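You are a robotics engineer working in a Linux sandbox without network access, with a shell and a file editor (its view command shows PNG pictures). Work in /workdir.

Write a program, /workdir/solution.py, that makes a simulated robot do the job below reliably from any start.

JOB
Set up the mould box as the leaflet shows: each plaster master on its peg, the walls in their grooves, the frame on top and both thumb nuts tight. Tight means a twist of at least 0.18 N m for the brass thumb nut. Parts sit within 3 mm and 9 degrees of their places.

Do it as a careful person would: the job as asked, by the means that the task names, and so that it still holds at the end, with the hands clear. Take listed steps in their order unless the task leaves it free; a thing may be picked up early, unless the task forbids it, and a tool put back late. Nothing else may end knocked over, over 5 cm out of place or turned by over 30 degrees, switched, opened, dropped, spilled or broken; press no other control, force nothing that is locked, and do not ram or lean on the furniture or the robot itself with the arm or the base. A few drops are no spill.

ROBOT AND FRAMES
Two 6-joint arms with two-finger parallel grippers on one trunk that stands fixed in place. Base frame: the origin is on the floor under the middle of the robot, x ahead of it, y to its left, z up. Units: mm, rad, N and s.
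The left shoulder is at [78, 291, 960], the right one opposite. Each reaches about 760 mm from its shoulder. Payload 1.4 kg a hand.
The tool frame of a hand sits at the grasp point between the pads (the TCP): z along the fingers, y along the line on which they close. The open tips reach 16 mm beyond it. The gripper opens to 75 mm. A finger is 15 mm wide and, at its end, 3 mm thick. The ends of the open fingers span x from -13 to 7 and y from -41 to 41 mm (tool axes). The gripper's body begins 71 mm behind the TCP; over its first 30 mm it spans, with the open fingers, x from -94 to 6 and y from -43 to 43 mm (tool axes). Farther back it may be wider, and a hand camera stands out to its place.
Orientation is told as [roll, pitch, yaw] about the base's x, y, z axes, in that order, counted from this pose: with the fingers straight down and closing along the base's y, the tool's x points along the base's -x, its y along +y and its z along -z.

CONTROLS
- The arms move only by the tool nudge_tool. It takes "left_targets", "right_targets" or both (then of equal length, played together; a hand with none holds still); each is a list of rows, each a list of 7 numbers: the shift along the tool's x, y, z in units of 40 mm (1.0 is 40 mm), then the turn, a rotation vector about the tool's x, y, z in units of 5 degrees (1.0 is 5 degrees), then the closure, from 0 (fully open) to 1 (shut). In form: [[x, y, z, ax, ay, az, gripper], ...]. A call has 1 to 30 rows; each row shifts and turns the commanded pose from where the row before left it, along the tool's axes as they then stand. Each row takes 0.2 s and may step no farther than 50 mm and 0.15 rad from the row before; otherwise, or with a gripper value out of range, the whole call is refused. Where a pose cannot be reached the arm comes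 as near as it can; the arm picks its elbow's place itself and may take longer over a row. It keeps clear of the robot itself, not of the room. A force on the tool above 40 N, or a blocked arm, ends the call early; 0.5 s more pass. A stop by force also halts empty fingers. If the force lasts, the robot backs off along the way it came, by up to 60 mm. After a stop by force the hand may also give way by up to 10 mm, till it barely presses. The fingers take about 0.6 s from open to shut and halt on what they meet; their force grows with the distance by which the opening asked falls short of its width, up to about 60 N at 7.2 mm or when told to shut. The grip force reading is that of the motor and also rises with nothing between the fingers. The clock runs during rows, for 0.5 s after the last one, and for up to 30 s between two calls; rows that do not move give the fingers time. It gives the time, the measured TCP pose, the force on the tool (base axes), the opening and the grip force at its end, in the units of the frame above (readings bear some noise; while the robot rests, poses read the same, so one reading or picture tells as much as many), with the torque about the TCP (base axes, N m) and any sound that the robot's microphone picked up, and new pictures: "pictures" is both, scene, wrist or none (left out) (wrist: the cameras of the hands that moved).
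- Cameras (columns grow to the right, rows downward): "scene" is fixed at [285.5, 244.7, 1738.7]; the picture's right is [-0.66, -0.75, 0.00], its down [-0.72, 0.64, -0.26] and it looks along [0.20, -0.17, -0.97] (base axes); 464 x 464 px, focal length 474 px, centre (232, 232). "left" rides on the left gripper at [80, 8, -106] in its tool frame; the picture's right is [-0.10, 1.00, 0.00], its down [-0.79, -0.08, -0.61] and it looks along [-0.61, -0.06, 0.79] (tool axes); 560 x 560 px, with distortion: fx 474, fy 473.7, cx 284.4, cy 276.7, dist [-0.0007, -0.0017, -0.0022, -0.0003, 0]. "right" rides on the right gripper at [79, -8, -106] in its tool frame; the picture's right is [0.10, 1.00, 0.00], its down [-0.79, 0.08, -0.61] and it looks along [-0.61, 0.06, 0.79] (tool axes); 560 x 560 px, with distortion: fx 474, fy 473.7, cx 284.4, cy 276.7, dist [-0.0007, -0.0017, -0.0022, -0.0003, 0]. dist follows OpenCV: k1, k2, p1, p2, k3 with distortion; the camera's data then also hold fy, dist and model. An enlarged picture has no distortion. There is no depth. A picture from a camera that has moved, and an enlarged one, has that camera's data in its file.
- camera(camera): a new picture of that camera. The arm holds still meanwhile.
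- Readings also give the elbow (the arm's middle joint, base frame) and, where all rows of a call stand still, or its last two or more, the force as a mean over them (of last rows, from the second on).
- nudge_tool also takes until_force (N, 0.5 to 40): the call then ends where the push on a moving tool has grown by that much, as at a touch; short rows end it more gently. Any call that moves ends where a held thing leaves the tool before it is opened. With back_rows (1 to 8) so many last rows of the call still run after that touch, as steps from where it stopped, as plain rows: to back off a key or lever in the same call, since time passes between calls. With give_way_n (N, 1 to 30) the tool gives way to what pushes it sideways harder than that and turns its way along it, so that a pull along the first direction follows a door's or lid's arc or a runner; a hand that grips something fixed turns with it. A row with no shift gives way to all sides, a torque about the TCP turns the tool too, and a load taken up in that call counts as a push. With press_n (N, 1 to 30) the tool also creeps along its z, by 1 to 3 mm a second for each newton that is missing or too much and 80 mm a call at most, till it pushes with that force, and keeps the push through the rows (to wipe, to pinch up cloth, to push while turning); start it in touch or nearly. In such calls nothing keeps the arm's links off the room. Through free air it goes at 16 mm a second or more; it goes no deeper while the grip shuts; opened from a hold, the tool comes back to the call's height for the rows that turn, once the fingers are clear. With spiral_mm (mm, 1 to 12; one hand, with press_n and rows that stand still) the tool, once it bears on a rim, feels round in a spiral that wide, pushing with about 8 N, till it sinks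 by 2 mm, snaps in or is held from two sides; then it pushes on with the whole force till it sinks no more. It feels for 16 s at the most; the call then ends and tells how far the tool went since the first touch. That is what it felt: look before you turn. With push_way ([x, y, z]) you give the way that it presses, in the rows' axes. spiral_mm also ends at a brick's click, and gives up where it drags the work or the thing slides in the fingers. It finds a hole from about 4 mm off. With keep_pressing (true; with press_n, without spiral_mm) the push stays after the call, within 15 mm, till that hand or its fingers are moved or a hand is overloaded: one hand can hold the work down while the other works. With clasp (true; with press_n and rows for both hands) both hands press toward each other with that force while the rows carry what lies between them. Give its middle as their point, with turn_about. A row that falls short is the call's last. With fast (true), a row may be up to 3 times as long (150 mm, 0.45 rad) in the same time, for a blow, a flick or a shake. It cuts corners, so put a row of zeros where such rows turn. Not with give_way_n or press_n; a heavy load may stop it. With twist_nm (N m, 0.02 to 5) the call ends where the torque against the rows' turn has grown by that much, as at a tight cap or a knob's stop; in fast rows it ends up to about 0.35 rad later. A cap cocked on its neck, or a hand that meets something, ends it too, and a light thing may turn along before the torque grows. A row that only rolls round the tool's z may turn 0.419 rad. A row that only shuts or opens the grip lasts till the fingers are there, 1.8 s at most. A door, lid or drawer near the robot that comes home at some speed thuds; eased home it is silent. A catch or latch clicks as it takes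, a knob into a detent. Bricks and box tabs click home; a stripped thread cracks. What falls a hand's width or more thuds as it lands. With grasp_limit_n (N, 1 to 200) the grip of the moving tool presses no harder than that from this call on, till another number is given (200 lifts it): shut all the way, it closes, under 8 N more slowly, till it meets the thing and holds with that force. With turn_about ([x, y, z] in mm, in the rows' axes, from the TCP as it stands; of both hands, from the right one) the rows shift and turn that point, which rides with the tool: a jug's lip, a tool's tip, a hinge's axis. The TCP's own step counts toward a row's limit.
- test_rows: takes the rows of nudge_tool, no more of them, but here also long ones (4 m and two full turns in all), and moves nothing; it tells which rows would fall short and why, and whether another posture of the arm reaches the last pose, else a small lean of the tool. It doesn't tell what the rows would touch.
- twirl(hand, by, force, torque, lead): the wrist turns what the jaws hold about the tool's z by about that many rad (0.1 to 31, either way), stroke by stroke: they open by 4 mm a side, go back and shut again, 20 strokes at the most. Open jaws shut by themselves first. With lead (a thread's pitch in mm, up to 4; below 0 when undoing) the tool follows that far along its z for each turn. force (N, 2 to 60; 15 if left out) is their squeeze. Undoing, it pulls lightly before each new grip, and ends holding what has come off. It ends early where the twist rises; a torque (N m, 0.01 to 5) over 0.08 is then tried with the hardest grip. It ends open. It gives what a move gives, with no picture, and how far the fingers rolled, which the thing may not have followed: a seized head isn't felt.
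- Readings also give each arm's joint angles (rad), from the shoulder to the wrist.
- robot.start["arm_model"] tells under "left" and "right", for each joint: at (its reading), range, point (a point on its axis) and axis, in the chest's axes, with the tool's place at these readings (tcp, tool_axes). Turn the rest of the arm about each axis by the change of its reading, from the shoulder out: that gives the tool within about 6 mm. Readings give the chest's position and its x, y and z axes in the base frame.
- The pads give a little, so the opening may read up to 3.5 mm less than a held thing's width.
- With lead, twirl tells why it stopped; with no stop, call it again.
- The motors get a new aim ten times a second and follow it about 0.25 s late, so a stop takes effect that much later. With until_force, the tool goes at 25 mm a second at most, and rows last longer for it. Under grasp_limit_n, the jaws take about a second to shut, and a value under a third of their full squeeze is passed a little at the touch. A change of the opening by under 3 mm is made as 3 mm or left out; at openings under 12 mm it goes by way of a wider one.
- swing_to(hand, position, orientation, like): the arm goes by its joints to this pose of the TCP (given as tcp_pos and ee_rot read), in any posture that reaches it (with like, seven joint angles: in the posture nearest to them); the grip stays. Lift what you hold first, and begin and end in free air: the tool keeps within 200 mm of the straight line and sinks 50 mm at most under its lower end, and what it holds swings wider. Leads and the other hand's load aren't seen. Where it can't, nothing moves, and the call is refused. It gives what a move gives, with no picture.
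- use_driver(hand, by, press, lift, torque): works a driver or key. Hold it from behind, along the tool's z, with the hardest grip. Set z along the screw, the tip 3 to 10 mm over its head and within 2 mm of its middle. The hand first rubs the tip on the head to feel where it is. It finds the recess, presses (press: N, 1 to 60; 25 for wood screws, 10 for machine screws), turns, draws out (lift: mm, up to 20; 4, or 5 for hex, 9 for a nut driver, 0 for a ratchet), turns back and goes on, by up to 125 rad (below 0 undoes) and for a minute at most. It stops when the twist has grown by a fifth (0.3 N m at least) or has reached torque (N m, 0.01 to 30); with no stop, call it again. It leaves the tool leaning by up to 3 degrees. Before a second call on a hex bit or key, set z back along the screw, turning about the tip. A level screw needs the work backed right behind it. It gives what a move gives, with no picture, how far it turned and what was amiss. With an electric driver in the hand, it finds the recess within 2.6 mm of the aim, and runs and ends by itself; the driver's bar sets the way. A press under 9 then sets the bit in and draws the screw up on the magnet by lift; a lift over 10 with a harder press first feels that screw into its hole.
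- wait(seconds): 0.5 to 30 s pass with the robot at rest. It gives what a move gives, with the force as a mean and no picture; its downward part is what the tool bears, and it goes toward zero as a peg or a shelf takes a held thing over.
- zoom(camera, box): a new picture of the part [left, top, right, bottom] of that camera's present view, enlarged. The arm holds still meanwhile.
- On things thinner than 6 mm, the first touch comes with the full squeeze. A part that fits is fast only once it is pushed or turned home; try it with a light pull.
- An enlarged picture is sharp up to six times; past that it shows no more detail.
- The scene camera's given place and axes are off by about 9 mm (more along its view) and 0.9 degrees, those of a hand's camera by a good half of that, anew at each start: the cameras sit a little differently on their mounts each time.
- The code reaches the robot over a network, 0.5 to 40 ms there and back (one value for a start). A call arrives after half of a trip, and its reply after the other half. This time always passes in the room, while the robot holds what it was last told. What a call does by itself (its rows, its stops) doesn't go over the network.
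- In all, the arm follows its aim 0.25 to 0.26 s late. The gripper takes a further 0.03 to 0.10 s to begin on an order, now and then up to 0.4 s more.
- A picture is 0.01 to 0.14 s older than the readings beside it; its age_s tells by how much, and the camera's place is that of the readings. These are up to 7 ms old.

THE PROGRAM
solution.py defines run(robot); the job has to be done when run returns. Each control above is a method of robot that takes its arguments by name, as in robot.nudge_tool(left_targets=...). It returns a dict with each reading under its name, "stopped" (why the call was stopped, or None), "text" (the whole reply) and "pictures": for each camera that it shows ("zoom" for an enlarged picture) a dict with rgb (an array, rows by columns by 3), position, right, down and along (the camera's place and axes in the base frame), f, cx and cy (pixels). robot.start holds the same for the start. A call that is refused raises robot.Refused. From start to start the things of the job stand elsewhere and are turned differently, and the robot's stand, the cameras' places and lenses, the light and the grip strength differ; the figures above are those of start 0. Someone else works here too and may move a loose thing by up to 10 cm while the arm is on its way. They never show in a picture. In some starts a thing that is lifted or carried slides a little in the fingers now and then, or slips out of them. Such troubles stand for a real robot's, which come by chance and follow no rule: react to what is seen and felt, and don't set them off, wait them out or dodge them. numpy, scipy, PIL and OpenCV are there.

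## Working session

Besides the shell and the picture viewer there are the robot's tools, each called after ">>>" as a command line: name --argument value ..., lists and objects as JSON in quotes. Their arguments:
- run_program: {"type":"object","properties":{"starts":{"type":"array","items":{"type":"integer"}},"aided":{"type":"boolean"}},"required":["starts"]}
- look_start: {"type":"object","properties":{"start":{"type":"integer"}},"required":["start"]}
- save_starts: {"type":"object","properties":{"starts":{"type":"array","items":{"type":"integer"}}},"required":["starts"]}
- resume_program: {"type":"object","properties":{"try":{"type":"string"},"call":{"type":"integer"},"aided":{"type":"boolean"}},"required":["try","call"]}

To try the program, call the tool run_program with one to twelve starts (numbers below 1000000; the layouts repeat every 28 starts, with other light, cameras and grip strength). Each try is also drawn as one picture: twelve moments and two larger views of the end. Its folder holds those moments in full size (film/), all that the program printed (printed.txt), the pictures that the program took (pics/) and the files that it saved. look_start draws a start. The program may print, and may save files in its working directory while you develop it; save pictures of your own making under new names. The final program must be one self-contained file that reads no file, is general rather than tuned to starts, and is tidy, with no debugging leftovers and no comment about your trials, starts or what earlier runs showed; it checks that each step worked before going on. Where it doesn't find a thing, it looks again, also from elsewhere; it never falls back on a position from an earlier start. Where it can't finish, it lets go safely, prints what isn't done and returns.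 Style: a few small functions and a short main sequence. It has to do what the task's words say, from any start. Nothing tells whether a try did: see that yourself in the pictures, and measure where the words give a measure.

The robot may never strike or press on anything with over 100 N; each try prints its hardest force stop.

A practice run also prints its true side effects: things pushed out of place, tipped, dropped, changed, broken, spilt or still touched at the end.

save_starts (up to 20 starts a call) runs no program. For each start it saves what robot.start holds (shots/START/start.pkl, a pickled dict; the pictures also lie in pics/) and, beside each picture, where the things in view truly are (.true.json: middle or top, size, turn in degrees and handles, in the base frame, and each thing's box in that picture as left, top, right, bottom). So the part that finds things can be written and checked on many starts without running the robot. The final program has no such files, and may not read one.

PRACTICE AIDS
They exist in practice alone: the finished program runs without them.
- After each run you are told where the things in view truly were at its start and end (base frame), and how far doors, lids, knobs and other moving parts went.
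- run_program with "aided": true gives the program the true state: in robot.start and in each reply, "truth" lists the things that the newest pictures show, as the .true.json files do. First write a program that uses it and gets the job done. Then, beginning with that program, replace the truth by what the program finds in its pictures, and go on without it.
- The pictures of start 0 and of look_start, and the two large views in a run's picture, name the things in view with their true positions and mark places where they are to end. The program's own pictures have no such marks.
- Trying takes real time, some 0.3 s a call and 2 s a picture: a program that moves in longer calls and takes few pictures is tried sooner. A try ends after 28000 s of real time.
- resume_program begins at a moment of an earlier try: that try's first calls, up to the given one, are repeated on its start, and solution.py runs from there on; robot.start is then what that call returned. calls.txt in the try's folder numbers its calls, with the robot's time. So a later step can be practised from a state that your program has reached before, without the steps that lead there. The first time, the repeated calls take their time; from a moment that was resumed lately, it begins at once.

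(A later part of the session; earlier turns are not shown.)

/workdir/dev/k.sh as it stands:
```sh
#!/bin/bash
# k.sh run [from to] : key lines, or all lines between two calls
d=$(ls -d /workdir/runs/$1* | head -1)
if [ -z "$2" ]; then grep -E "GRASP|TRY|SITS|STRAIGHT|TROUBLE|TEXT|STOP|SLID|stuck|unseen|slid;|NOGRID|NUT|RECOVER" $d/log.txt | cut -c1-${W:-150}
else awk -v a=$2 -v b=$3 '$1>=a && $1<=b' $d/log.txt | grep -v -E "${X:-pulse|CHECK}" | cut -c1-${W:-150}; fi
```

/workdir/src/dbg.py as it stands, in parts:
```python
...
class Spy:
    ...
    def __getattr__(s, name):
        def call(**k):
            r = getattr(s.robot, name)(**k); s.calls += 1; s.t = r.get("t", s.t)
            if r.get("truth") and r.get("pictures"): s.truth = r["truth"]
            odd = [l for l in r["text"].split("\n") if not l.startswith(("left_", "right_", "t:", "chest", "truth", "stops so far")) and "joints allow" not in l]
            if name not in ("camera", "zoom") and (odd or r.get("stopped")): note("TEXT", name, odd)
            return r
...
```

>>> run_program --starts '[40,41,42,43,44,45,46,47,48,49,50,51]' --aided true

```text
start 40: the program ran to its end; ended at 924 s after 586 calls; force stops 0; side effects: mo frame is still touched; picture: runs/034_start40/film.png
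truly, at the start (base frame, mm): grooved mould plate middle [464.0, 142.0, 776.0], turned -9.0 degrees; wall block master middle [562.0, -48.0, 749.0], turned 69.0 degrees; double step master middle [389.0, 290.0, 751.0], turned -18.0 degrees; fluted column master middle [532.0, 8.0, 752.0], turned -19.0 degrees; floor square master middle [511.0, -79.0, 746.0], turned 9.0 degrees; long mould wall middle [640.0, 290.0, 767.0], turned -90.0 degrees; short mould wall middle [556.0, 290.0, 767.0], turned -90.0 degrees; long mould wall middle [598.0, 290.0, 767.0], turned -90.0 degrees; short mould wall middle [514.0, 290.0, 767.0], turned -90.0 degrees; clamping frame middle [594.0, -189.0, 757.0], turned -86.0 degrees; brass thumb nut middle [391.0, -107.0, 747.0], turned -164.0 degrees; brass thumb nut middle [468.0, -139.0, 747.0], turned -52.0 degrees; door middle [-100.0, 672.0, 999.0], turned to 0.0 degrees (shut 0.0, open 100.0); ribbed parts rest middle [594.0, -189.0, 747.0], turned -86.0 degrees; slotted parts holder middle [577.0, 290.0, 749.0], turned -90.0 degrees
truly, at the end (base frame, mm): grooved mould plate middle [410.0, 31.0, 776.0], turned -57.0 degrees; wall block master middle [410.0, 61.0, 763.0], turned -58.0 degrees; double step master middle [438.0, 15.0, 765.0], turned -57.0 degrees; fluted column master middle [407.0, 0.0, 766.0], turned -92.0 degrees; floor square master middle [381.0, 46.0, 760.0], turned 32.0 degrees; long mould wall middle [374.0, 7.0, 770.0], turned 123.0 degrees; short mould wall middle [379.0, 80.0, 770.0], turned 32.0 degrees; long mould wall middle [448.0, 55.0, 770.0], turned -57.0 degrees; short mould wall middle [440.0, -17.0, 779.0], turned 32.0 degrees; clamping frame middle [410.0, 22.0, 861.0], turned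 -57.0 degrees; brass thumb nut middle [356.0, -74.0, 747.0], turned -155.0 degrees; brass thumb nut middle [468.0, -139.0, 747.0], turned -52.0 degrees; ribbed parts rest middle [594.0, -189.0, 747.0], turned -86.0 degrees; slotted parts holder middle [563.0, 290.0, 749.0], turned -90.0 degrees; leaflet middle [793.0, 158.0, 873.0], turned -93.0 degrees
truly, parts that move: door turns from 0 (shut) to 100 (open) degrees: 0 at the start, 0 to 0 on the way, 0 at the end
Trying again: the plate is not where it was.
Trying again: the plate is not where it was.
Trying again: there is no room to stand the frame.
Trying again: the plate is not where it was.
Not done: the frame is not in its place; the thumb nut is not in its place; the thumb nut is not in its place; a thumb nut is not tight; a thumb nut is not tight.

start 41: the program ran to its end; ended at 1253 s after 850 calls; force stops 0; side effects: none; picture: runs/034_start41/film.png
truly, at the start (base frame, mm): grooved mould plate middle [344.0, 194.0, 776.0], turned -101.0 degrees; wall block master middle [497.0, 468.0, 749.0], turned -3.0 degrees; double step master middle [448.0, 499.0, 751.0], turned -178.0 degrees; fluted column master middle [704.0, -1.0, 752.0], turned -129.0 degrees; floor square master middle [620.0, 166.0, 746.0], turned 171.0 degrees; long mould wall middle [597.0, 382.0, 767.0], turned -83.0 degrees; short mould wall middle [514.0, 372.0, 767.0], turned -83.0 degrees; long mould wall middle [555.0, 377.0, 767.0], turned -83.0 degrees; short mould wall middle [472.0, 367.0, 767.0], turned -83.0 degrees; clamping frame middle [515.0, -75.0, 757.0], turned -85.0 degrees; brass thumb nut middle [474.0, 105.0, 747.0], turned -148.0 degrees; brass thumb nut middle [539.0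, 207.0, 747.0], turned 151.0 degrees; ribbed parts rest middle [515.0, -75.0, 747.0], turned -85.0 degrees; slotted parts holder middle [534.0, 375.0, 749.0], turned -83.0 degrees; door middle [-150.0, 772.0, 999.0], turned to 0.0 degrees (shut 0.0, open 100.0)
truly, at the end (base frame, mm): grooved mould plate middle [345.0, 97.0, 776.0], turned -52.0 degrees; wall block master middle [343.0, 127.0, 763.0], turned 128.0 degrees; double step master middle [374.0, 84.0, 765.0], turned -52.0 degrees; fluted column master middle [344.0, 66.0, 766.0], turned -153.0 degrees; floor square master middle [315.0, 109.0, 760.0], turned -52.0 degrees; long mould wall middle [314.0, 73.0, 770.0], turned 128.0 degrees; short mould wall middle [308.0, 143.0, 770.0], turned -142.0 degrees; long mould wall middle [375.0, 121.0, 770.0], turned -52.0 degrees; short mould wall middle [381.0, 51.0, 770.0], turned -142.0 degrees; clamping frame middle [345.0, 96.0, 795.0], turned -52.0 degrees; brass thumb nut middle [295.0, 161.0, 805.0], turned 55.0 degrees; brass thumb nut middle [395.0, 33.0, 805.0], turned 42.0 degrees; slotted parts holder middle [525.0, 374.0, 749.0], turned -83.0 degrees
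truly, parts that move: door turns from 0 (shut) to 100 (open) degrees: 0 at the start, 0 to 0 on the way, 0 at the end
The mould box is set up.

start 42: the program ran to its end; ended at 1714 s after 1143 calls; force stops 0; side effects: none; picture: runs/034_start42/film.png
truly, at the start (base frame, mm): grooved mould plate middle [555.0, 12.0, 776.0], turned -136.0 degrees; wall block master middle [415.0, -8.0, 749.0], turned -82.0 degrees; double step master middle [411.0, 242.0, 751.0], turned -5.0 degrees; fluted column master middle [364.0, -162.0, 752.0], turned -176.0 degrees; floor square master middle [367.0, -289.0, 746.0], turned -168.0 degrees; long mould wall middle [673.0, 258.0, 767.0], turned -87.0 degrees; short mould wall middle [589.0, 254.0, 767.0], turned -87.0 degrees; long mould wall middle [631.0, 256.0, 767.0], turned -87.0 degrees; short mould wall middle [547.0, 252.0, 767.0], turned -87.0 degrees; clamping frame middle [553.0, -223.0, 757.0], turned -120.0 degrees; brass thumb nut middle [335.0, 31.0, 747.0], turned -70.0 degrees; brass thumb nut middle [387.0, -108.0, 747.0], turned 165.0 degrees; ribbed parts rest middle [553.0, -223.0, 747.0], turned -120.0 degrees; slotted parts holder middle [610.0, 255.0, 749.0], turned -87.0 degrees
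truly, at the end (base frame, mm): grooved mould plate middle [415.0, 48.0, 776.0], turned -111.0 degrees; wall block master middle [441.0, 67.0, 763.0], turned -111.0 degrees; double step master middle [420.0, 17.0, 765.0], turned -111.0 degrees; fluted column master middle [389.0, 32.0, 766.0], turned -139.0 degrees; floor square master middle [411.0, 80.0, 760.0], turned 159.0 degrees; long mould wall middle [379.0, 63.0, 770.0], turned 69.0 degrees; short mould wall middle [437.0, 103.0, 770.0], turned -21.0 degrees; long mould wall middle [452.0, 34.0, 770.0], turned -111.0 degrees; clamping frame middle [415.0, 49.0, 795.0], turned -111.0 degrees; brass thumb nut middle [444.0, 124.0, 805.0], turned -169.0 degrees; brass thumb nut middle [386.0, -27.0, 805.0], turned -110.0 degrees; ribbed parts rest middle [553.0, -223.0, 747.0], turned -120.0 degrees; slotted parts holder middle [599.0, 255.0, 749.0], turned -87.0 degrees; door middle [-100.0, 622.0, 999.0], turned to 0.0 degrees (shut 0.0, open 100.0)
truly, parts that move: door turns from 0 (shut) to 100 (open) degrees: 0 at the start, 0 to 0 on the way, 0 at the end
Trying again: the plate is not where it was.
Trying again: the plate is not where it was.
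Trying again: the plate is not where it was.
The mould box is set up.

start 43: the program ran to its end; ended at 947 s after 616 calls; force stops 0; side effects: none; picture: runs/034_start43/film.png
truly, at the start (base frame, mm): grooved mould plate middle [508.0, 93.0, 776.0], turned -91.0 degrees; wall block master middle [404.0, 90.0, 749.0], turned 133.0 degrees; double step master middle [361.0, 171.0, 751.0], turned 135.0 degrees; fluted column master middle [613.0, 145.0, 752.0], turned -90.0 degrees; floor square master middle [354.0, 96.0, 746.0], turned 70.0 degrees; long mould wall middle [493.0, 317.0, 767.0], turned -88.0 degrees; short mould wall middle [409.0, 314.0, 767.0], turned -88.0 degrees; long mould wall middle [451.0, 315.0, 767.0], turned -88.0 degrees; short mould wall middle [367.0, 312.0, 767.0], turned -88.0 degrees; clamping frame middle [529.0, -143.0, 757.0], turned -76.0 degrees; brass thumb nut middle [304.0, 90.0, 747.0], turned -28.0 degrees; brass thumb nut middle [387.0, 3.0, 747.0], turned 167.0 degrees; slotted parts holder middle [430.0, 314.0, 749.0], turned -88.0 degrees; ribbed parts rest middle [529.0, -143.0, 747.0], turned -76.0 degrees
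truly, at the end (base frame, mm): grooved mould plate middle [359.0, 13.0, 776.0], turned -140.0 degrees; wall block master middle [390.0, 17.0, 763.0], turned 40.0 degrees; double step master middle [347.0, -16.0, 765.0], turned -140.0 degrees; fluted column master middle [328.0, 13.0, 766.0], turned -19.0 degrees; floor square master middle [370.0, 44.0, 760.0], turned -50.0 degrees; long mould wall middle [334.0, 44.0, 770.0], turned 40.0 degrees; short mould wall middle [328.0, 180.0, 762.0], turned -21.0 degrees; long mould wall middle [387.0, -20.0, 770.0], turned -140.0 degrees; short mould wall middle [405.0, 51.0, 773.0], turned -50.0 degrees; clamping frame middle [529.0, -143.0, 757.0], turned -76.0 degrees; brass thumb nut middle [304.0, 90.0, 747.0], turned -28.0 degrees; brass thumb nut middle [290.0, -142.0, 747.0], turned 146.0 degrees; slotted parts holder middle [431.0, 314.0, 749.0], turned -87.0 degrees; ribbed parts rest middle [529.0, -143.0, 747.0], turned -76.0 degrees
Trying again: the short wall is not in its seat.
Trying again: the plate is not where it was.
Trying again: the plate is not where it was.
Trying again: the plate is not where it was.
Not done: the frame is not in its place; the short wall is not in its place; the short wall is not in its place; the thumb nut is not in its place; the thumb nut is not in its place; a thumb nut is not tight; a thumb nut is not tight.

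start 44: the program ran to its end; ended at 1366 s after 907 calls; force stops 0; side effects: none; picture: runs/034_start44/film.png
truly, at the start (base frame, mm): grooved mould plate middle [558.0, 102.0, 776.0], turned -94.0 degrees; wall block master middle [357.0, 204.0, 749.0], turned 13.0 degrees; double step master middle [366.0, 423.0, 751.0], turned -23.0 degrees; fluted column master middle [390.0, 71.0, 752.0], turned 140.0 degrees; floor square master middle [477.0, -54.0, 746.0], turned -133.0 degrees; long mould wall middle [581.0, 343.0, 767.0], turned -64.0 degrees; short mould wall middle [506.0, 306.0, 767.0], turned -64.0 degrees; long mould wall middle [543.0, 325.0, 767.0], turned -64.0 degrees; short mould wall middle [468.0, 287.0, 767.0], turned -64.0 degrees; clamping frame middle [496.0, -209.0, 757.0], turned -75.0 degrees; brass thumb nut middle [410.0, 191.0, 747.0], turned 9.0 degrees; brass thumb nut middle [306.0, -9.0, 747.0], turned -82.0 degrees; ribbed parts rest middle [496.0, -209.0, 747.0], turned -75.0 degrees; slotted parts holder middle [525.0, 315.0, 749.0], turned -64.0 degrees; door middle [-150.0, 672.0, 999.0], turned to 0.0 degrees (shut 0.0, open 100.0)
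truly, at the end (base frame, mm): grooved mould plate middle [361.0, 13.0, 776.0], turned -31.0 degrees; wall block master middle [347.0, 41.0, 763.0], turned -31.0 degrees; double step master middle [392.0, 11.0, 765.0], turned -31.0 degrees; fluted column master middle [371.0, -16.0, 766.0], turned 82.0 degrees; floor square master middle [328.0, 13.0, 760.0], turned 149.0 degrees; long mould wall middle [340.0, -20.0, 770.0], turned 149.0 degrees; short mould wall middle [411.0, -18.0, 770.0], turned 59.0 degrees; long mould wall middle [381.0, 46.0, 770.0], turned -32.0 degrees; short mould wall middle [311.0, 44.0, 770.0], turned -122.0 degrees; clamping frame middle [360.0, 12.0, 795.0], turned 149.0 degrees; brass thumb nut middle [292.0, 55.0, 805.0], turned 25.0 degrees; brass thumb nut middle [430.0, -30.0, 805.0], turned -173.0 degrees; slotted parts holder middle [524.0, 315.0, 749.0], turned -64.0 degrees; ribbed parts rest middle [496.0, -209.0, 747.0], turned -75.0 degrees
truly, parts that move: door turns from 0 (shut) to 100 (open) degrees: 0 at the start, 0 to 0 on the way, 0 at the end
Trying again: the thumb nut is not where it was.
The mould box is set up.

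start 45: the program ran to its end; ended at 876 s after 569 calls; force stops 0; side effects: none; picture: runs/034_start45/film.png
truly, at the start (base frame, mm): grooved mould plate middle [477.0, 19.0, 776.0], turned 101.0 degrees; wall block master middle [267.0, 214.0, 749.0], turned -147.0 degrees; double step master middle [358.0, -37.0, 751.0], turned -169.0 degrees; fluted column master middle [317.0, 62.0, 752.0], turned 83.0 degrees; floor square master middle [248.0, -5.0, 746.0], turned 72.0 degrees; long mould wall middle [509.0, 278.0, 767.0], turned -57.0 degrees; short mould wall middle [439.0, 232.0, 767.0], turned -57.0 degrees; long mould wall middle [474.0, 255.0, 767.0], turned -57.0 degrees; short mould wall middle [404.0, 209.0, 767.0], turned -57.0 degrees; clamping frame middle [482.0, -266.0, 757.0], turned -82.0 degrees; brass thumb nut middle [268.0, -163.0, 747.0], turned -23.0 degrees; brass thumb nut middle [386.0, -186.0, 747.0], turned 138.0 degrees; slotted parts holder middle [456.0, 244.0, 749.0], turned -57.0 degrees; ribbed parts rest middle [482.0, -266.0, 747.0], turned -82.0 degrees
truly, at the end (base frame, mm): grooved mould plate middle [359.0, -26.0, 776.0], turned 52.0 degrees; wall block master middle [329.0, -36.0, 763.0], turned -128.0 degrees; double step master middle [365.0, 4.0, 765.0], turned 52.0 degrees; fluted column master middle [389.0, -19.0, 766.0], turned -97.0 degrees; floor square master middle [354.0, -58.0, 760.0], turned -38.0 degrees; long mould wall middle [394.0, -53.0, 770.0], turned -128.0 degrees; short mould wall middle [279.0, 132.0, 762.0], turned -40.0 degrees; long mould wall middle [325.0, 1.0, 770.0], turned 52.0 degrees; short mould wall middle [323.0, -74.0, 779.0], turned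 -38.0 degrees; clamping frame middle [482.0, -266.0, 757.0], turned -82.0 degrees; brass thumb nut middle [268.0, -163.0, 747.0], turned -23.0 degrees; brass thumb nut middle [386.0, -186.0, 747.0], turned 138.0 degrees; slotted parts holder middle [456.0, 244.0, 749.0], turned -57.0 degrees; ribbed parts rest middle [482.0, -266.0, 747.0], turned -82.0 degrees
truly, parts that move: door lever turns from 0 (shut) to 40 (open) degrees: -0 at the start, -0 to -0 on the way, -0 at the end
Trying again: the plate is not where it was.
Trying again: the plate is not where it was.
Trying again: the plate is not where it was.
Trying again: the plate is not where it was.
Not done: the frame is not in its place; the short wall is not in its place; the thumb nut is not in its place; the thumb nut is not in its place; a thumb nut is not tight; a thumb nut is not tight.

start 46: the program ran to its end; ended at 1346 s after 915 calls; force stops 0; side effects: none; picture: runs/034_start46/film.png
truly, at the start (base frame, mm): grooved mould plate middle [533.0, -59.0, 776.0], turned 89.0 degrees; wall block master middle [311.0, 122.0, 749.0], turned -146.0 degrees; double step master middle [369.0, -38.0, 751.0], turned -112.0 degrees; fluted column master middle [399.0, 26.0, 752.0], turned 44.0 degrees; floor square master middle [394.0, -257.0, 746.0], turned 126.0 degrees; long mould wall middle [584.0, 235.0, 767.0], turned -74.0 degrees; short mould wall middle [503.0, 211.0, 767.0], turned -74.0 degrees; long mould wall middle [544.0, 223.0, 767.0], turned -74.0 degrees; short mould wall middle [463.0, 200.0, 767.0], turned -74.0 degrees; clamping frame middle [621.0, -280.0, 757.0], turned -85.0 degrees; brass thumb nut middle [315.0, -261.0, 747.0], turned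 147.0 degrees; brass thumb nut middle [338.0, -166.0, 747.0], turned 149.0 degrees; slotted parts holder middle [524.0, 217.0, 749.0], turned -74.0 degrees; ribbed parts rest middle [621.0, -280.0, 747.0], turned -85.0 degrees; door middle [-150.0, 572.0, 999.0], turned to 0.0 degrees (shut 0.0, open 100.0)
truly, at the end (base frame, mm): grooved mould plate middle [360.0, -16.0, 776.0], turned 39.0 degrees; wall block master middle [329.0, -19.0, 763.0], turned -141.0 degrees; double step master middle [373.0, 14.0, 765.0], turned 39.0 degrees; fluted column master middle [391.0, -15.0, 766.0], turned 83.0 degrees; floor square master middle [348.0, -46.0, 760.0], turned -51.0 degrees; long mould wall middle [384.0, -46.0, 770.0], turned -141.0 degrees; short mould wall middle [406.0, 21.0, 770.0], turned -51.0 degrees; long mould wall middle [335.0, 15.0, 770.0], turned 39.0 degrees; short mould wall middle [314.0, -53.0, 770.0], turned -52.0 degrees; clamping frame middle [359.0, -15.0, 795.0], turned -141.0 degrees; brass thumb nut middle [423.0, 35.0, 805.0], turned -159.0 degrees; brass thumb nut middle [297.0, -67.0, 805.0], turned -176.0 degrees; slotted parts holder middle [523.0, 217.0, 749.0], turned -74.0 degrees; ribbed parts rest middle [621.0, -280.0, 747.0], turned -85.0 degrees
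truly, parts that move: door turns from 0 (shut) to 100 (open) degrees: 0 at the start, 0 to 0 on the way, 0 at the end
The mould box is set up.

start 47: the program ran to its end; ended at 948 s after 615 calls; force stops 0; side effects: none; picture: runs/034_start47/film.png
truly, at the start (base frame, mm): grooved mould plate middle [532.0, 79.0, 776.0], turned 34.0 degrees; wall block master middle [349.0, 44.0, 749.0], turned 156.0 degrees; double step master middle [507.0, 444.0, 751.0], turned 157.0 degrees; fluted column master middle [284.0, -195.0, 752.0], turned -65.0 degrees; floor square master middle [462.0, -97.0, 746.0], turned 94.0 degrees; long mould wall middle [464.0, 287.0, 767.0], turned -85.0 degrees; short mould wall middle [381.0, 279.0, 767.0], turned -85.0 degrees; long mould wall middle [423.0, 283.0, 767.0], turned -85.0 degrees; short mould wall middle [339.0, 276.0, 767.0], turned -85.0 degrees; clamping frame middle [590.0, -169.0, 757.0], turned -93.0 degrees; brass thumb nut middle [340.0, -56.0, 747.0], turned -73.0 degrees; brass thumb nut middle [339.0, 93.0, 747.0], turned -94.0 degrees; slotted parts holder middle [402.0, 281.0, 749.0], turned -85.0 degrees; ribbed parts rest middle [590.0, -169.0, 747.0], turned -93.0 degrees
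truly, at the end (base frame, mm): grooved mould plate middle [360.0, -11.0, 776.0], turned 34.0 degrees; wall block master middle [328.0, -12.0, 763.0], turned -146.0 degrees; double step master middle [374.0, 17.0, 765.0], turned 34.0 degrees; fluted column master middle [390.0, -14.0, 766.0], turned 21.0 degrees; floor square master middle [345.0, -40.0, 760.0], turned 124.0 degrees; long mould wall middle [386.0, -50.0, 770.0], turned -146.0 degrees; short mould wall middle [311.0, -44.0, 770.0], turned -56.0 degrees; long mould wall middle [336.0, 25.0, 770.0], turned 34.0 degrees; short mould wall middle [411.0, 24.0, 778.0], turned -56.0 degrees; clamping frame middle [590.0, -169.0, 757.0], turned -93.0 degrees; brass thumb nut middle [352.0, -141.0, 747.0], turned -75.0 degrees; brass thumb nut middle [304.0, 186.0, 747.0], turned -93.0 degrees; slotted parts holder middle [402.0, 281.0, 749.0], turned -85.0 degrees
Trying again: the plate is not where it was.
Trying again: the short wall is not in its seat.
Trying again: the short wall is not where it was.
Trying again: the short wall is not where it was.
Not done: the frame is not in its place; the short wall is not in its place; the thumb nut is not in its place; the thumb nut is not in its place; a thumb nut is not tight; a thumb nut is not tight.

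start 48: the program ran to its end; ended at 1464 s after 989 calls; force stops 0; side effects: none; picture: runs/034_start48/film.png
truly, at the start (base frame, mm): grooved mould plate middle [474.0, 91.0, 776.0], turned 102.0 degrees; wall block master middle [237.0, 155.0, 749.0], turned 120.0 degrees; double step master middle [278.0, 70.0, 751.0], turned -56.0 degrees; fluted column master middle [242.0, -113.0, 752.0], turned -36.0 degrees; floor square master middle [342.0, 13.0, 746.0], turned -129.0 degrees; long mould wall middle [524.0, 297.0, 767.0], turned -78.0 degrees; short mould wall middle [442.0, 280.0, 767.0], turned -78.0 degrees; long mould wall middle [483.0, 289.0, 767.0], turned -78.0 degrees; short mould wall middle [400.0, 272.0, 767.0], turned -78.0 degrees; clamping frame middle [509.0, -152.0, 757.0], turned -81.0 degrees; brass thumb nut middle [337.0, -103.0, 747.0], turned -24.0 degrees; brass thumb nut middle [308.0, -222.0, 747.0], turned -55.0 degrees; slotted parts holder middle [462.0, 285.0, 749.0], turned -78.0 degrees; ribbed parts rest middle [509.0, -152.0, 747.0], turned -81.0 degrees; leaflet middle [686.0, 140.0, 873.0], turned -90.0 degrees
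truly, at the end (base frame, mm): grooved mould plate middle [356.0, 52.0, 776.0], turned 140.0 degrees; wall block master middle [365.0, 22.0, 763.0], turned -40.0 degrees; double step master middle [325.0, 59.0, 765.0], turned 140.0 degrees; fluted column master middle [350.0, 82.0, 766.0], turned 43.0 degrees; floor square master middle [387.0, 46.0, 760.0], turned -40.0 degrees; long mould wall middle [331.0, 22.0, 770.0], turned 140.0 degrees; long mould wall middle [381.0, 82.0, 770.0], turned -40.0 degrees; short mould wall middle [401.0, 14.0, 770.0], turned -130.0 degrees; clamping frame middle [357.0, 52.0, 795.0], turned -40.0 degrees; brass thumb nut middle [418.0, 0.0, 805.0], turned 16.0 degrees; brass thumb nut middle [294.0, 104.0, 805.0], turned 162.0 degrees; slotted parts holder middle [460.0, 284.0, 749.0], turned -79.0 degrees; ribbed parts rest middle [509.0, -152.0, 747.0], turned -81.0 degrees
Trying again: the floor square is not where it was.
The mould box is set up.

start 49: the program ran to its end; ended at 1246 s after 839 calls; force stops 0; side effects: none; picture: runs/034_start49/film.png
truly, at the start (base frame, mm): grooved mould plate middle [311.0, 152.0, 776.0], turned -148.0 degrees; wall block master middle [237.0, 506.0, 749.0], turned -70.0 degrees; double step master middle [390.0, 541.0, 751.0], turned 20.0 degrees; fluted column master middle [485.0, 218.0, 752.0], turned 171.0 degrees; floor square master middle [272.0, -63.0, 746.0], turned -174.0 degrees; long mould wall middle [455.0, 375.0, 767.0], turned -102.0 degrees; short mould wall middle [373.0, 393.0, 767.0], turned -102.0 degrees; long mould wall middle [414.0, 384.0, 767.0], turned -102.0 degrees; short mould wall middle [332.0, 402.0, 767.0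], turned -102.0 degrees; clamping frame middle [374.0, -124.0, 757.0], turned -84.0 degrees; brass thumb nut middle [459.0, 169.0, 747.0], turned -101.0 degrees; brass thumb nut middle [472.0, 35.0, 747.0], turned 5.0 degrees; slotted parts holder middle [394.0, 389.0, 749.0], turned -102.0 degrees; ribbed parts rest middle [374.0, -124.0, 747.0], turned -84.0 degrees; leaflet middle [688.0, 165.0, 873.0], turned -91.0 degrees
truly, at the end (base frame, mm): grooved mould plate middle [358.0, 129.0, 776.0], turned 160.0 degrees; wall block master middle [376.0, 104.0, 763.0], turned 160.0 degrees; double step master middle [326.0, 124.0, 765.0], turned 160.0 degrees; fluted column master middle [341.0, 154.0, 766.0], turned -56.0 degrees; floor square master middle [389.0, 135.0, 760.0], turned 70.0 degrees; long mould wall middle [370.0, 166.0, 770.0], turned -20.0 degrees; short mould wall middle [302.0, 149.0, 770.0], turned 70.0 degrees; long mould wall middle [344.0, 92.0, 770.0], turned 160.0 degrees; short mould wall middle [413.0, 109.0, 770.0], turned 70.0 degrees; clamping frame middle [357.0, 130.0, 795.0], turned -20.0 degrees; brass thumb nut middle [434.0, 101.0, 805.0], turned -20.0 degrees; brass thumb nut middle [281.0, 156.0, 805.0], turned 60.0 degrees; slotted parts holder middle [393.0, 389.0, 749.0], turned -102.0 degrees; ribbed parts rest middle [374.0, -124.0, 747.0], turned -84.0 degrees
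The mould box is set up.

start 50: the program ran to its end; ended at 1574 s after 1083 calls; force stops 0; side effects: none; picture: runs/034_start50/film.png
truly, at the start (base frame, mm): grooved mould plate middle [554.0, 203.0, 776.0], turned -94.0 degrees; wall block master middle [422.0, 150.0, 749.0], turned 133.0 degrees; double step master middle [350.0, 464.0, 751.0], turned 178.0 degrees; fluted column master middle [492.0, -16.0, 752.0], turned 95.0 degrees; floor square master middle [409.0, 74.0, 746.0], turned -108.0 degrees; long mould wall middle [572.0, 432.0, 767.0], turned -90.0 degrees; short mould wall middle [488.0, 432.0, 767.0], turned -90.0 degrees; long mould wall middle [530.0, 432.0, 767.0], turned -90.0 degrees; short mould wall middle [446.0, 432.0, 767.0], turned -90.0 degrees; clamping frame middle [641.0, -17.0, 757.0], turned -79.0 degrees; brass thumb nut middle [495.0, 61.0, 747.0], turned 55.0 degrees; brass thumb nut middle [682.0, 132.0, 747.0], turned -164.0 degrees; slotted parts holder middle [509.0, 432.0, 749.0], turned -90.0 degrees; ribbed parts rest middle [641.0, -17.0, 747.0], turned -79.0 degrees
truly, at the end (base frame, mm): grooved mould plate middle [424.0, 104.0, 776.0], turned -120.0 degrees; wall block master middle [451.0, 119.0, 763.0], turned 60.0 degrees; double step master middle [423.0, 72.0, 765.0], turned -120.0 degrees; fluted column master middle [395.0, 93.0, 766.0], turned 100.0 degrees; floor square master middle [424.0, 137.0, 760.0], turned -120.0 degrees; long mould wall middle [390.0, 124.0, 770.0], turned 60.0 degrees; short mould wall middle [394.0, 53.0, 770.0], turned 150.0 degrees; long mould wall middle [458.0, 85.0, 770.0], turned -120.0 degrees; short mould wall middle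 [453.0, 156.0, 770.0], turned 150.0 degrees; clamping frame middle [424.0, 103.0, 795.0], turned -120.0 degrees; brass thumb nut middle [464.0, 175.0, 805.0], turned -52.0 degrees; brass thumb nut middle [384.0, 34.0, 805.0], turned 37.0 degrees; slotted parts holder middle [509.0, 432.0, 749.0], turned -90.0 degrees
Trying again: the frame would not go in.
Trying again: the plate is not where it was.
Trying again: there is no room to stand the frame.
The mould box is set up.

start 51: the program ran to its end; ended at 1124 s after 758 calls; force stops 0; side effects: none; picture: runs/034_start51/film.png
truly, at the start (base frame, mm): grooved mould plate middle [538.0, 26.0, 776.0], turned 81.0 degrees; wall block master middle [383.0, 114.0, 749.0], turned -115.0 degrees; double step master middle [368.0, -1.0, 751.0], turned -161.0 degrees; fluted column master middle [336.0, 58.0, 752.0], turned -20.0 degrees; floor square master middle [398.0, -156.0, 746.0], turned -67.0 degrees; long mould wall middle [584.0, 227.0, 767.0], turned -98.0 degrees; short mould wall middle [501.0, 238.0, 767.0], turned -98.0 degrees; long mould wall middle [542.0, 232.0, 767.0], turned -98.0 degrees; short mould wall middle [459.0, 243.0, 767.0], turned -98.0 degrees; clamping frame middle [541.0, -202.0, 757.0], turned -83.0 degrees; brass thumb nut middle [364.0, -322.0, 747.0], turned -2.0 degrees; brass thumb nut middle [339.0, -205.0, 747.0], turned -53.0 degrees; slotted parts holder middle [522.0, 235.0, 749.0], turned -98.0 degrees; ribbed parts rest middle [541.0, -202.0, 747.0], turned -83.0 degrees; leaflet middle [746.0, -2.0, 873.0], turned -92.0 degrees
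truly, at the end (base frame, mm): grooved mould plate middle [355.0, 10.0, 776.0], turned 118.0 degrees; wall block master middle [353.0, -22.0, 763.0], turned -62.0 degrees; fluted column master middle [360.0, 40.0, 766.0], turned 0.0 degrees; floor square master middle [382.0, -8.0, 760.0], turned 28.0 degrees; long mould wall middle [389.0, 28.0, 770.0], turned -62.0 degrees; short mould wall middle [383.0, -42.0, 770.0], turned -152.0 degrees; long mould wall middle [317.0, -11.0, 770.0], turned 118.0 degrees; short mould wall middle [306.0, 373.0, 762.0], turned 0.0 degrees; clamping frame middle [541.0, -202.0, 757.0], turned -83.0 degrees; brass thumb nut middle [364.0, -322.0, 747.0], turned -2.0 degrees; brass thumb nut middle [339.0, -205.0, 747.0], turned -53.0 degrees; door lever middle [139.0, 622.0, 1021.0], turned to -0.0 degrees (shut 0.0, open 40.0); slotted parts holder middle [470.0, 239.0, 749.0], turned -97.0 degrees; ribbed parts rest middle [541.0, -202.0, 747.0], turned -83.0 degrees
truly, parts that move: door lever turns from 0 (shut) to 40 (open) degrees: -0 at the start, -0 to -0 on the way, -0 at the end
Trying again: the short wall is not in its seat.
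Trying again: the short wall would not go in.
Trying again: the short wall would not go in.
Trying again: a part is out of reach.
Not done: the frame is not in its place; the short wall is not in its place; the short wall is not in its place; the thumb nut is not in its place; the thumb nut is not in its place; a thumb nut is not tight; a thumb nut is not tight.
```

```bash
cd /workdir; for s in 45 43; do echo == $s; W=135 dev/k.sh 034_start$s | sed -n '/GRASP long wall/,$p' | head -42; done
```

```text
== 45
211 GRASP long wall left cost 1.04 at (460.7,269.3) lean 0.0 to (315.1,11.5)
212 TEXT nudge_tool ['head pan, tilt: [0.024, 1.089]']
213 TEXT swing_to ['head pan, tilt: [0.024, 1.089]']
214 TEXT nudge_tool ['head pan, tilt: [0.024, 1.089]']
215 TEXT swing_to ['head pan, tilt: [0.024, 1.089]']
217 TEXT nudge_tool ['head pan, tilt: [0.024, 1.089]']
219 TEXT nudge_tool ['head pan, tilt: [0.024, 1.089]']
220 TEXT nudge_tool ['head pan, tilt: [0.024, 1.089]']
221 TEXT nudge_tool ['head pan, tilt: [0.024, 1.089]']
222 TEXT nudge_tool ['head pan, tilt: [0.024, 1.089]']
223 TEXT nudge_tool ['head pan, tilt: [0.024, 1.089]']
224 TEXT nudge_tool ['head pan, tilt: [0.024, 1.089]']
225 TEXT nudge_tool ['head pan, tilt: [0.024, 1.089]']
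227 TEXT nudge_tool ['head pan, tilt: [0.024, 1.089]']
228 TEXT swing_to ['head pan, tilt: [0.024, 1.089]']
230 TEXT nudge_tool ['head pan, tilt: [0.024, 1.089]']
232 TEXT nudge_tool ['head pan, tilt: [0.024, 1.089]']
233 TEXT nudge_tool ['head pan, tilt: [0.024, 1.089]']
234 TEXT nudge_tool ['head pan, tilt: [0.024, 1.089]']
235 TEXT nudge_tool ['head pan, tilt: [0.024, 1.089]']
236 TEXT nudge_tool ['head pan, tilt: [0.024, 1.089]']
237 TEXT nudge_tool ['head pan, tilt: [0.024, 1.089]']
238   TRY 0 long wall (0.2,-0.2,1.7) (-0.5,0.1,0.1) depth 4.18 F (-2,-0.1,-0.9)
239 TEXT nudge_tool ['head pan, tilt: [0.024, 1.089]']
240 TEXT swing_to ['head pan, tilt: [0.024, 1.089]']
241 TEXT nudge_tool ['head pan, tilt: [0.024, 1.089]']
242 TEXT nudge_tool ['head pan, tilt: [0.024, 1.089]']
243   SITS long wall True (0.2,0.2,0.7) (-11.4,0.1,0) T[-1.0,-0.8,0.2 y0 t13]
243   SITS long wall True (0.2,0.2,0.7) (-11.4,0.1,0) T[-1.0,-0.8,0.2 y0 t13]
243 STRAIGHTEN long wall 0.22
244 TEXT nudge_tool ['head pan, tilt: [0.024, 1.089]']
245 TEXT swing_to ['head pan, tilt: [0.024, 1.089]']
246 TEXT nudge_tool ['head pan, tilt: [0.024, 1.089]']
247 TEXT swing_to ['head pan, tilt: [0.024, 1.089]']
249 TEXT nudge_tool ['head pan, tilt: [0.024, 1.089]']
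250 TEXT nudge_tool ['head pan, tilt: [0.024, 1.089]']
252 TEXT nudge_tool ['head pan, tilt: [0.024, 1.089]']
253 TEXT nudge_tool ['head pan, tilt: [0.024, 1.089]']
254 TEXT nudge_tool ['head pan, tilt: [0.024, 1.089]']
255 TEXT nudge_tool ['head pan, tilt: [0.024, 1.089]']
256 TEXT swing_to ['head pan, tilt: [0.024, 1.089]']
257 TEXT nudge_tool ['head pan, tilt: [0.024, 1.089]']
== 43
282 GRASP long wall left cost 0.86 at (438.5,330.8) lean 0.0 to (372.1,-0.9)
302   TRY 0 long wall (-0.1,-0.2,0) (0.1,-0.2,0) depth 5.75 F (-1.6,2.3,3.2)
307   SITS long wall True (0,0,-0.2) (0.3,-0.2,-0.1) T[-0.6,0.1,-0.2 y0 t0]
307   SITS long wall True (0,0,-0.2) (0.3,-0.2,-0.1) T[-0.6,0.1,-0.2 y0 t0]
307 GRASP long wall left cost 0.7 at (480.4,332.3) lean 0.0 to (321.5,58.7)
321  SLID (0.2,-0.6,-6.7) (0.1,-0.3,-0.2) s 0.78 0.89
330   TRY 0 long wall (0.3,0.4,-0.4) (0.2,0.2,0) depth 6.11 F (1.8,-0.7,-0.3)
335   SITS long wall True (0.2,0,-0.2) (-5.4,0.3,0) T[-0.1,-0.0,-0.3 y0 t5]
335   SITS long wall True (0.2,0,-0.2) (-5.4,0.3,0) T[-0.1,-0.0,-0.3 y0 t5]
335 STRAIGHTEN long wall 0.15
346   SITS long wall True (0.2,0.1,-0.3) (-0.2,0.2,0) T[0.1,-0.4,-0.3 y0 t0]
346   SITS long wall True (-0.1,-0.1,-0.3) (0,-0.1,-0.1) T[-0.5,-0.1,-0.3 y0 t0]
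346 GRASP short wall left cost 4.84 at (354.6,327.3) lean 0.0 to (391.9,67)
364   TRY 0 short wall (0.3,-0.8,37.2) (0,-0.3,0.1) depth 6.63 F (-1.5,1.1,-0.7)
365   stuck at 3.31 2.85
366   stuck at 2.29 1.86
371   SITS short wall True (0.7,0,3.4) (0.2,-0.4,0.1) T[-0.5,0.2,0.4 y0 t1]
371 TROUBLE the short wall is not in its seat
435 GRASP short wall left cost 4.84 at (396.8,329.1) lean 0.0 to (391.8,67.1)
451 TROUBLE the plate is not where it was
520 GRASP short wall left cost 4.85 at (455,196.8) lean 0.0 to (391.8,67.1)
538 TROUBLE the plate is not where it was
600  SLID (8.9,-10.4,2.1) (-15.3,-13,0.5) s 0.21 0.7
600 TROUBLE the plate is not where it was
604  SLID (0.1,0.1,-2.8) (0.2,-0.2,0.5) s 0.52 0.64
```

```bash
cd /workdir && sed -i 's/"chest", "truth"/"chest", "head pan", "truth"/' src/dbg.py && sed -i 's#\$d/log.txt | cut -c1-\${W:-150}$#$d/log.txt | grep -v "head pan" | cut -c1-${W:-150}#; s#pulse|CHECK#pulse|CHECK|head pan#' dev/k.sh && grep -l "head pan" runs/03[34]*/log.txt | tr '\n' ' '; for s in 45 47 40 51; do echo == $s; W=115 dev/k.sh 034_start$s | sed -n '/GRASP long wall/,$p' | uniq | head -34; done
```

```text
runs/034_start45/log.txt == 45
211 GRASP long wall left cost 1.04 at (460.7,269.3) lean 0.0 to (315.1,11.5)
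238   TRY 0 long wall (0.2,-0.2,1.7) (-0.5,0.1,0.1) depth 4.18 F (-2,-0.1,-0.9)
243   SITS long wall True (0.2,0.2,0.7) (-11.4,0.1,0) T[-1.0,-0.8,0.2 y0 t13]
243 STRAIGHTEN long wall 0.22
259   SITS long wall True (0.1,0.1,0.5) (0.5,0.1,0) T[-1.4,-1.6,0.5 y-0 t0]
259 GRASP long wall left cost 3.27 at (495.9,292.2) lean 0.0 to (376.5,-36.4)
286   TRY 0 long wall (-0.6,-0.4,0.2) (0,0.1,-0.1) depth 5.72 F (-1.9,1.7,4.3)
291   SITS long wall True (-0.1,0,-0.1) (0.2,-0.2,-0.1) T[-1.0,-1.4,-0.1 y0 t0]
291   SITS long wall True (0.1,0.1,0) (0.4,0.1,-0.1) T[-1.5,-1.6,0.0 y0 t0]
291 GRASP short wall left cost 5.1 at (390.4,223.3) lean 0.0 to (309.6,-58.9)
314   TRY 0 short wall (-4.9,-1.3,33.5) (-0.5,1.2,0.1) depth 9.68 F (1.8,-2.4,1.3)
315   stuck at 6.82 6.59
316   stuck at 5.72 5.53
321   SITS short wall True (0,0,0.4) (-0.6,0,0) T[-1.2,-0.5,-8.6 y0 t3]
321   SITS long wall True (-0.4,0.1,0.4) (-13.3,-0.1,0) T[-0.7,-1.7,-0.2 y-0 t14]
321 STRAIGHTEN long wall 0.18
326 TROUBLE the plate is not where it was
390 GRASP short wall left cost 4.88 at (425.5,246.2) lean 0.0 to (382.3,34)
408 TROUBLE the plate is not where it was
477 GRASP short wall left cost 4.88 at (262.7,149.5) lean 0.0 to (382.3,34)
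492 TROUBLE the plate is not where it was
554 TROUBLE the plate is not where it was
== 47
280 GRASP long wall left cost 0.88 at (410,297.8) lean 0.0 to (325.3,35.9)
303   TRY 0 long wall (0.5,-1.1,0.8) (-0.5,0,0.1) depth 5.13 F (0.4,0,-0.2)
308   SITS long wall True (0.2,0.2,0.6) (-11.3,0.1,0) T[-0.8,-0.6,0.2 y0 t13]
308 STRAIGHTEN long wall 0.2
320   SITS long wall True (0.2,-0.1,0.5) (-0.2,0.1,-0.1) T[-0.2,-0.3,0.5 y0 t0]
320 GRASP long wall left cost 0.76 at (451.9,301.6) lean 0.0 to (369.1,-28.6)
341   TRY 0 long wall (-0.2,0.9,0.6) (0.3,0.2,0.1) depth 5.14 F (-1.7,0.8,0)
346   SITS long wall True (0.1,0.1,0.2) (0.1,0,0) T[-0.6,-0.2,0.2 y0 t0]
346   SITS long wall True (0,0.1,0.7) (0.1,0.2,0) T[-0.3,-0.4,0.6 y0 t0]
346 GRASP short wall left cost 4.83 at (368.2,294.3) lean 0.0 to (298.5,-29.6)
367  SLID (0.4,-0.9,-1.5) (-0.4,-0.2,0.3) s 0.69 0.79
367   TRY 0 short wall (-4.3,-3.6,34.3) (-0.7,0.4,0.2) depth 9.4 F (-4,6.1,0.6)
368   stuck at 7.46 6.87
369   stuck at 5.58 5.05
374   SITS short wall True (0,0,0) (8.9,0.1,0) T[3.3,2.6,-9.3 y-0 t1]
374   SITS long wall True (0.2,0.2,0.8) (-14.6,-0.2,0) T[0.3,-0.7,0.1 y-0 t16]
374 STRAIGHTEN long wall 0.18
382 TROUBLE the plate is not where it was
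448 GRASP short wall left cost 4.87 at (326.3,290.9) lean 0.0 to (396,36.9)
472   TRY 0 short wall (-0.1,1.1,39.5) (0.1,-0.2,0) depth 4.37 F (2.9,-2.3,0.3)
473   stuck at 8.13 6.84
474   stuck at 6.44 5.24
479   SITS short wall False (0,0,0) (0,0,0) T[-7.0,3.7,-8.0 y0 t3]
479 TROUBLE the short wall is not in its seat
541 GRASP short wall left cost 4.85 at (260.6,259.5) lean 0.0 to (391.7,43)
546 TROUBLE the short wall is not where it was
606 GRASP short wall left cost 4.85 at (272.4,223.3) lean 0.0 to (391.7,43)
611 TROUBLE the short wall is not where it was
== 40
295 GRASP long wall left cost 0.98 at (481.1,305.6) lean 0.0 to (431.7,66.4)
318   TRY 0 long wall (-0.3,-0.2,0.9) (0,-0.2,0.1) depth 4.86 F (-1.5,1.6,0.4)
323   SITS long wall True (0.3,0.1,0.3) (-0.1,0.1,0.1) T[0.2,-0.2,0.3 y-0 t0]
323 GRASP long wall left cost 0.75 at (523,305.7) lean 0.0 to (366,24.2)
349   TRY 0 long wall (0.5,0,0.1) (0.1,0.1,-0.1) depth 5.79 F (-4.7,5,-0.1)
354   SITS long wall True (0.2,0,-0.4) (-0.1,0.3,0) T[1.0,-0.5,-0.4 y-0 t0]
354   SITS long wall True (0,0.1,0.6) (0,0.3,0.1) T[1.0,-0.7,0.6 y-0 t0]
354 GRASP short wall left cost 4.81 at (439,305.6) lean 0.0 to (366.9,95.2)
374   TRY 0 short wall (-0.2,0.8,36.9) (0,0,-0.3) depth 7.05 F (1.4,-0.1,-1.6)
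379   SITS short wall True (0.1,0,-0.1) (0.2,0,-0.1) T[1.1,-0.2,-0.1 y1 t0]
379   SITS long wall True (0.1,-0.1,-0.1) (-11.5,0.5,0) T[0.1,-1.0,-0.5 y-0 t13]
379 STRAIGHTEN long wall 0.18
393   SITS long wall True (0,0,-0.2) (0.3,0,0) T[1.2,-0.7,-0.2 y-0 t0]
393   SITS long wall True (0,0.1,0.4) (-0.2,0.3,0) T[1.0,-0.7,0.4 y-0 t0]
393   SITS short wall True (0.6,0,-0.1) (0.2,0.9,-0.1) T[0.9,-0.6,-0.1 y-0 t0]
393 GRASP short wall left cost 0.31 at (397.7,305.4) lean 0.0 to (565.5,305.8)
401   slid; miss (11.7,-0.6,-0.5) (-0.1,-2.4,-0.2) F (-7.3,0.9,-0.5,0,0.1,0)
406 GRASP short wall left cost 4.91 at (488.8,304.9) lean 0.0 to (430.5,-4.1)
429   TRY 0 short wall (4.4,-5.6,33.3) (-1.1,-1.1,0) depth 9.93 F (-7.4,7.3,-0.3)
430   stuck at 7.81 7.79
431   stuck at 6.24 6.08
436   SITS short wall True (0,0,0) (-5.7,-0.3,0.1) T[1.4,-0.6,-9.1 y1 t4]
436   SITS long wall True (0,0.1,0.6) (-12.7,-0.1,0) T[-0.1,-0.3,0.1 y-0 t14]
436 STRAIGHTEN long wall 0.18
439 TROUBLE the plate is not where it was
501 GRASP frame right cost 1.41 at (582.9,-173.7) lean 0.0 to (398.6,45.5)
518 TROUBLE the plate is not where it was
520 TROUBLE there is no room to stand the frame
584 TROUBLE the plate is not where it was
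== 51
266 GRASP long wall left cost 3.17 at (530,246) lean 0.0 to (308.1,5)
296   TRY 0 long wall (0.6,0.4,0.2) (0.2,0,0) depth 5.72 F (-1.5,2.1,-0.9)
301   SITS long wall True (0.3,0.1,-0.2) (-0.1,0.2,-0.1) T[0.2,-2.0,-0.2 y-0 t0]
301 GRASP short wall left cost 0.15 at (446.8,256.7) lean 0.0 to (442.7,257.4)
309   slid; miss (-11.3,3.4,-3.8) (0.7,2.4,-0.1) F (2.8,-0.2,-0.7,0,-0.1,0.1)
314 GRASP long wall left cost 2.68 at (518.7,245.6) lean 0.0 to (377.1,41.4)
338   TRY 0 long wall (0.1,0.4,1.1) (0.2,-0.1,-0.2) depth 4.74 F (-7.1,6.3,-0.4)
343   SITS long wall True (0,0,0.3) (-0.1,0.1,0) T[-0.4,-0.9,0.3 y-0 t0]
343   SITS long wall True (0.3,0.1,0.2) (-0.1,-0.2,0) T[0.1,-1.9,0.2 y-0 t0]
343 GRASP short wall left cost 4.85 at (435.2,256.2) lean 0.0 to (370,-29)
362   TRY 0 short wall (0.6,-0.9,31.4) (-0.4,-0.9,-0.1) depth 11.91 F (-4.6,4.7,0.1)
367   SITS short wall True (0.9,0,3.8) (-0.2,0.4,0.1) T[-0.4,-1.6,3.8 y-0 t0]
367 TROUBLE the short wall is not in its seat
431 GRASP short wall left cost 4.85 at (395.3,261.2) lean 0.0 to (370.2,-28.7)
459   TRY 0 short wall (-5.6,-0.3,46.8) (0.2,1.4,0.3) depth -3.74 F (-4.5,5,3.8)
466   TRY 1 short wall (-1.9,0.7,45.8) (0.2,1.3,-0.3) depth -2.65 F (0.9,-1.9,5.7)
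475  SLID (-1.2,-0.4,-1.1) (-0.2,0.8,0) s 0.68 0.83
475   TRY 2 short wall (0.2,2.7,44) (-0.3,-0.1,-0.1) depth -0.07 F (3.5,-4.2,2.8)
477  SLID (-1.1,-0.5,-1.1) (-0.2,0.7,0.3) s 0.72 0.85
485   TRY 3 short wall (-0.6,-1.6,42.8) (-0.2,-0.1,-0.3) depth 1.13 F (-1.7,2.2,4.5)
495   TRY 4 short wall (-0.7,-0.9,42.9) (-0.2,0,0.3) depth 1.07 F (0.8,-1.9,5.8)
505   TRY 5 short wall (0.8,-0.8,43.1) (0,0,-0.1) depth 0.88 F (-2.8,4.1,4.6)
514   TRY 6 short wall (-1.3,-1.5,43.1) (-0.1,0,0.4) depth 0.89 F (-3.2,2.6,5.5)
524   TRY 7 short wall (0,-1.1,43.6) (-0.2,0.4,0.6) depth 0.15 F (-0.1,0.1,6.1)
524 TROUBLE the short wall would not go in
593 GRASP short wall left cost 4.85 at (448.8,121.1) lean 0.0 to (370.4,-28.7)
621   TRY 0 short wall (-0.1,-2.3,43.3) (-0.1,0.4,0.4) depth 0.4 F (-0.1,-0.3,4.7)
631   TRY 1 short wall (-0.7,0.5,43.8) (0.3,0.3,0.2) depth -0.06 F (1.1,-1.6,4.6)
640   TRY 2 short wall (-0.9,3,43.8) (0,0.3,0) depth 0.03 F (0.2,-1.1,3.1)
650  SLID (-0.8,-0.6,-1) (-0.5,0.5,0.2) s 0.68 0.79
650   TRY 3 short wall (-0.3,0.5,43) (0.2,-0.2,0.3) depth 0.86 F (0.6,0.5,6.7)
656   TRY 4 short wall (-1.1,-1.8,43.3) (-0.3,0.2,-0.1) depth 0.54 F (-0.5,1.7,6.6)
666   TRY 5 short wall (2.4,2.5,43.2) (0.4,0.1,-0.4) depth 0.65 F (-2,1.5,5.7)
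673   TRY 6 short wall (-2.2,-0.3,43.4) (0.1,0.2,0) depth 0.48 F (-2,2.2,5.5)
```

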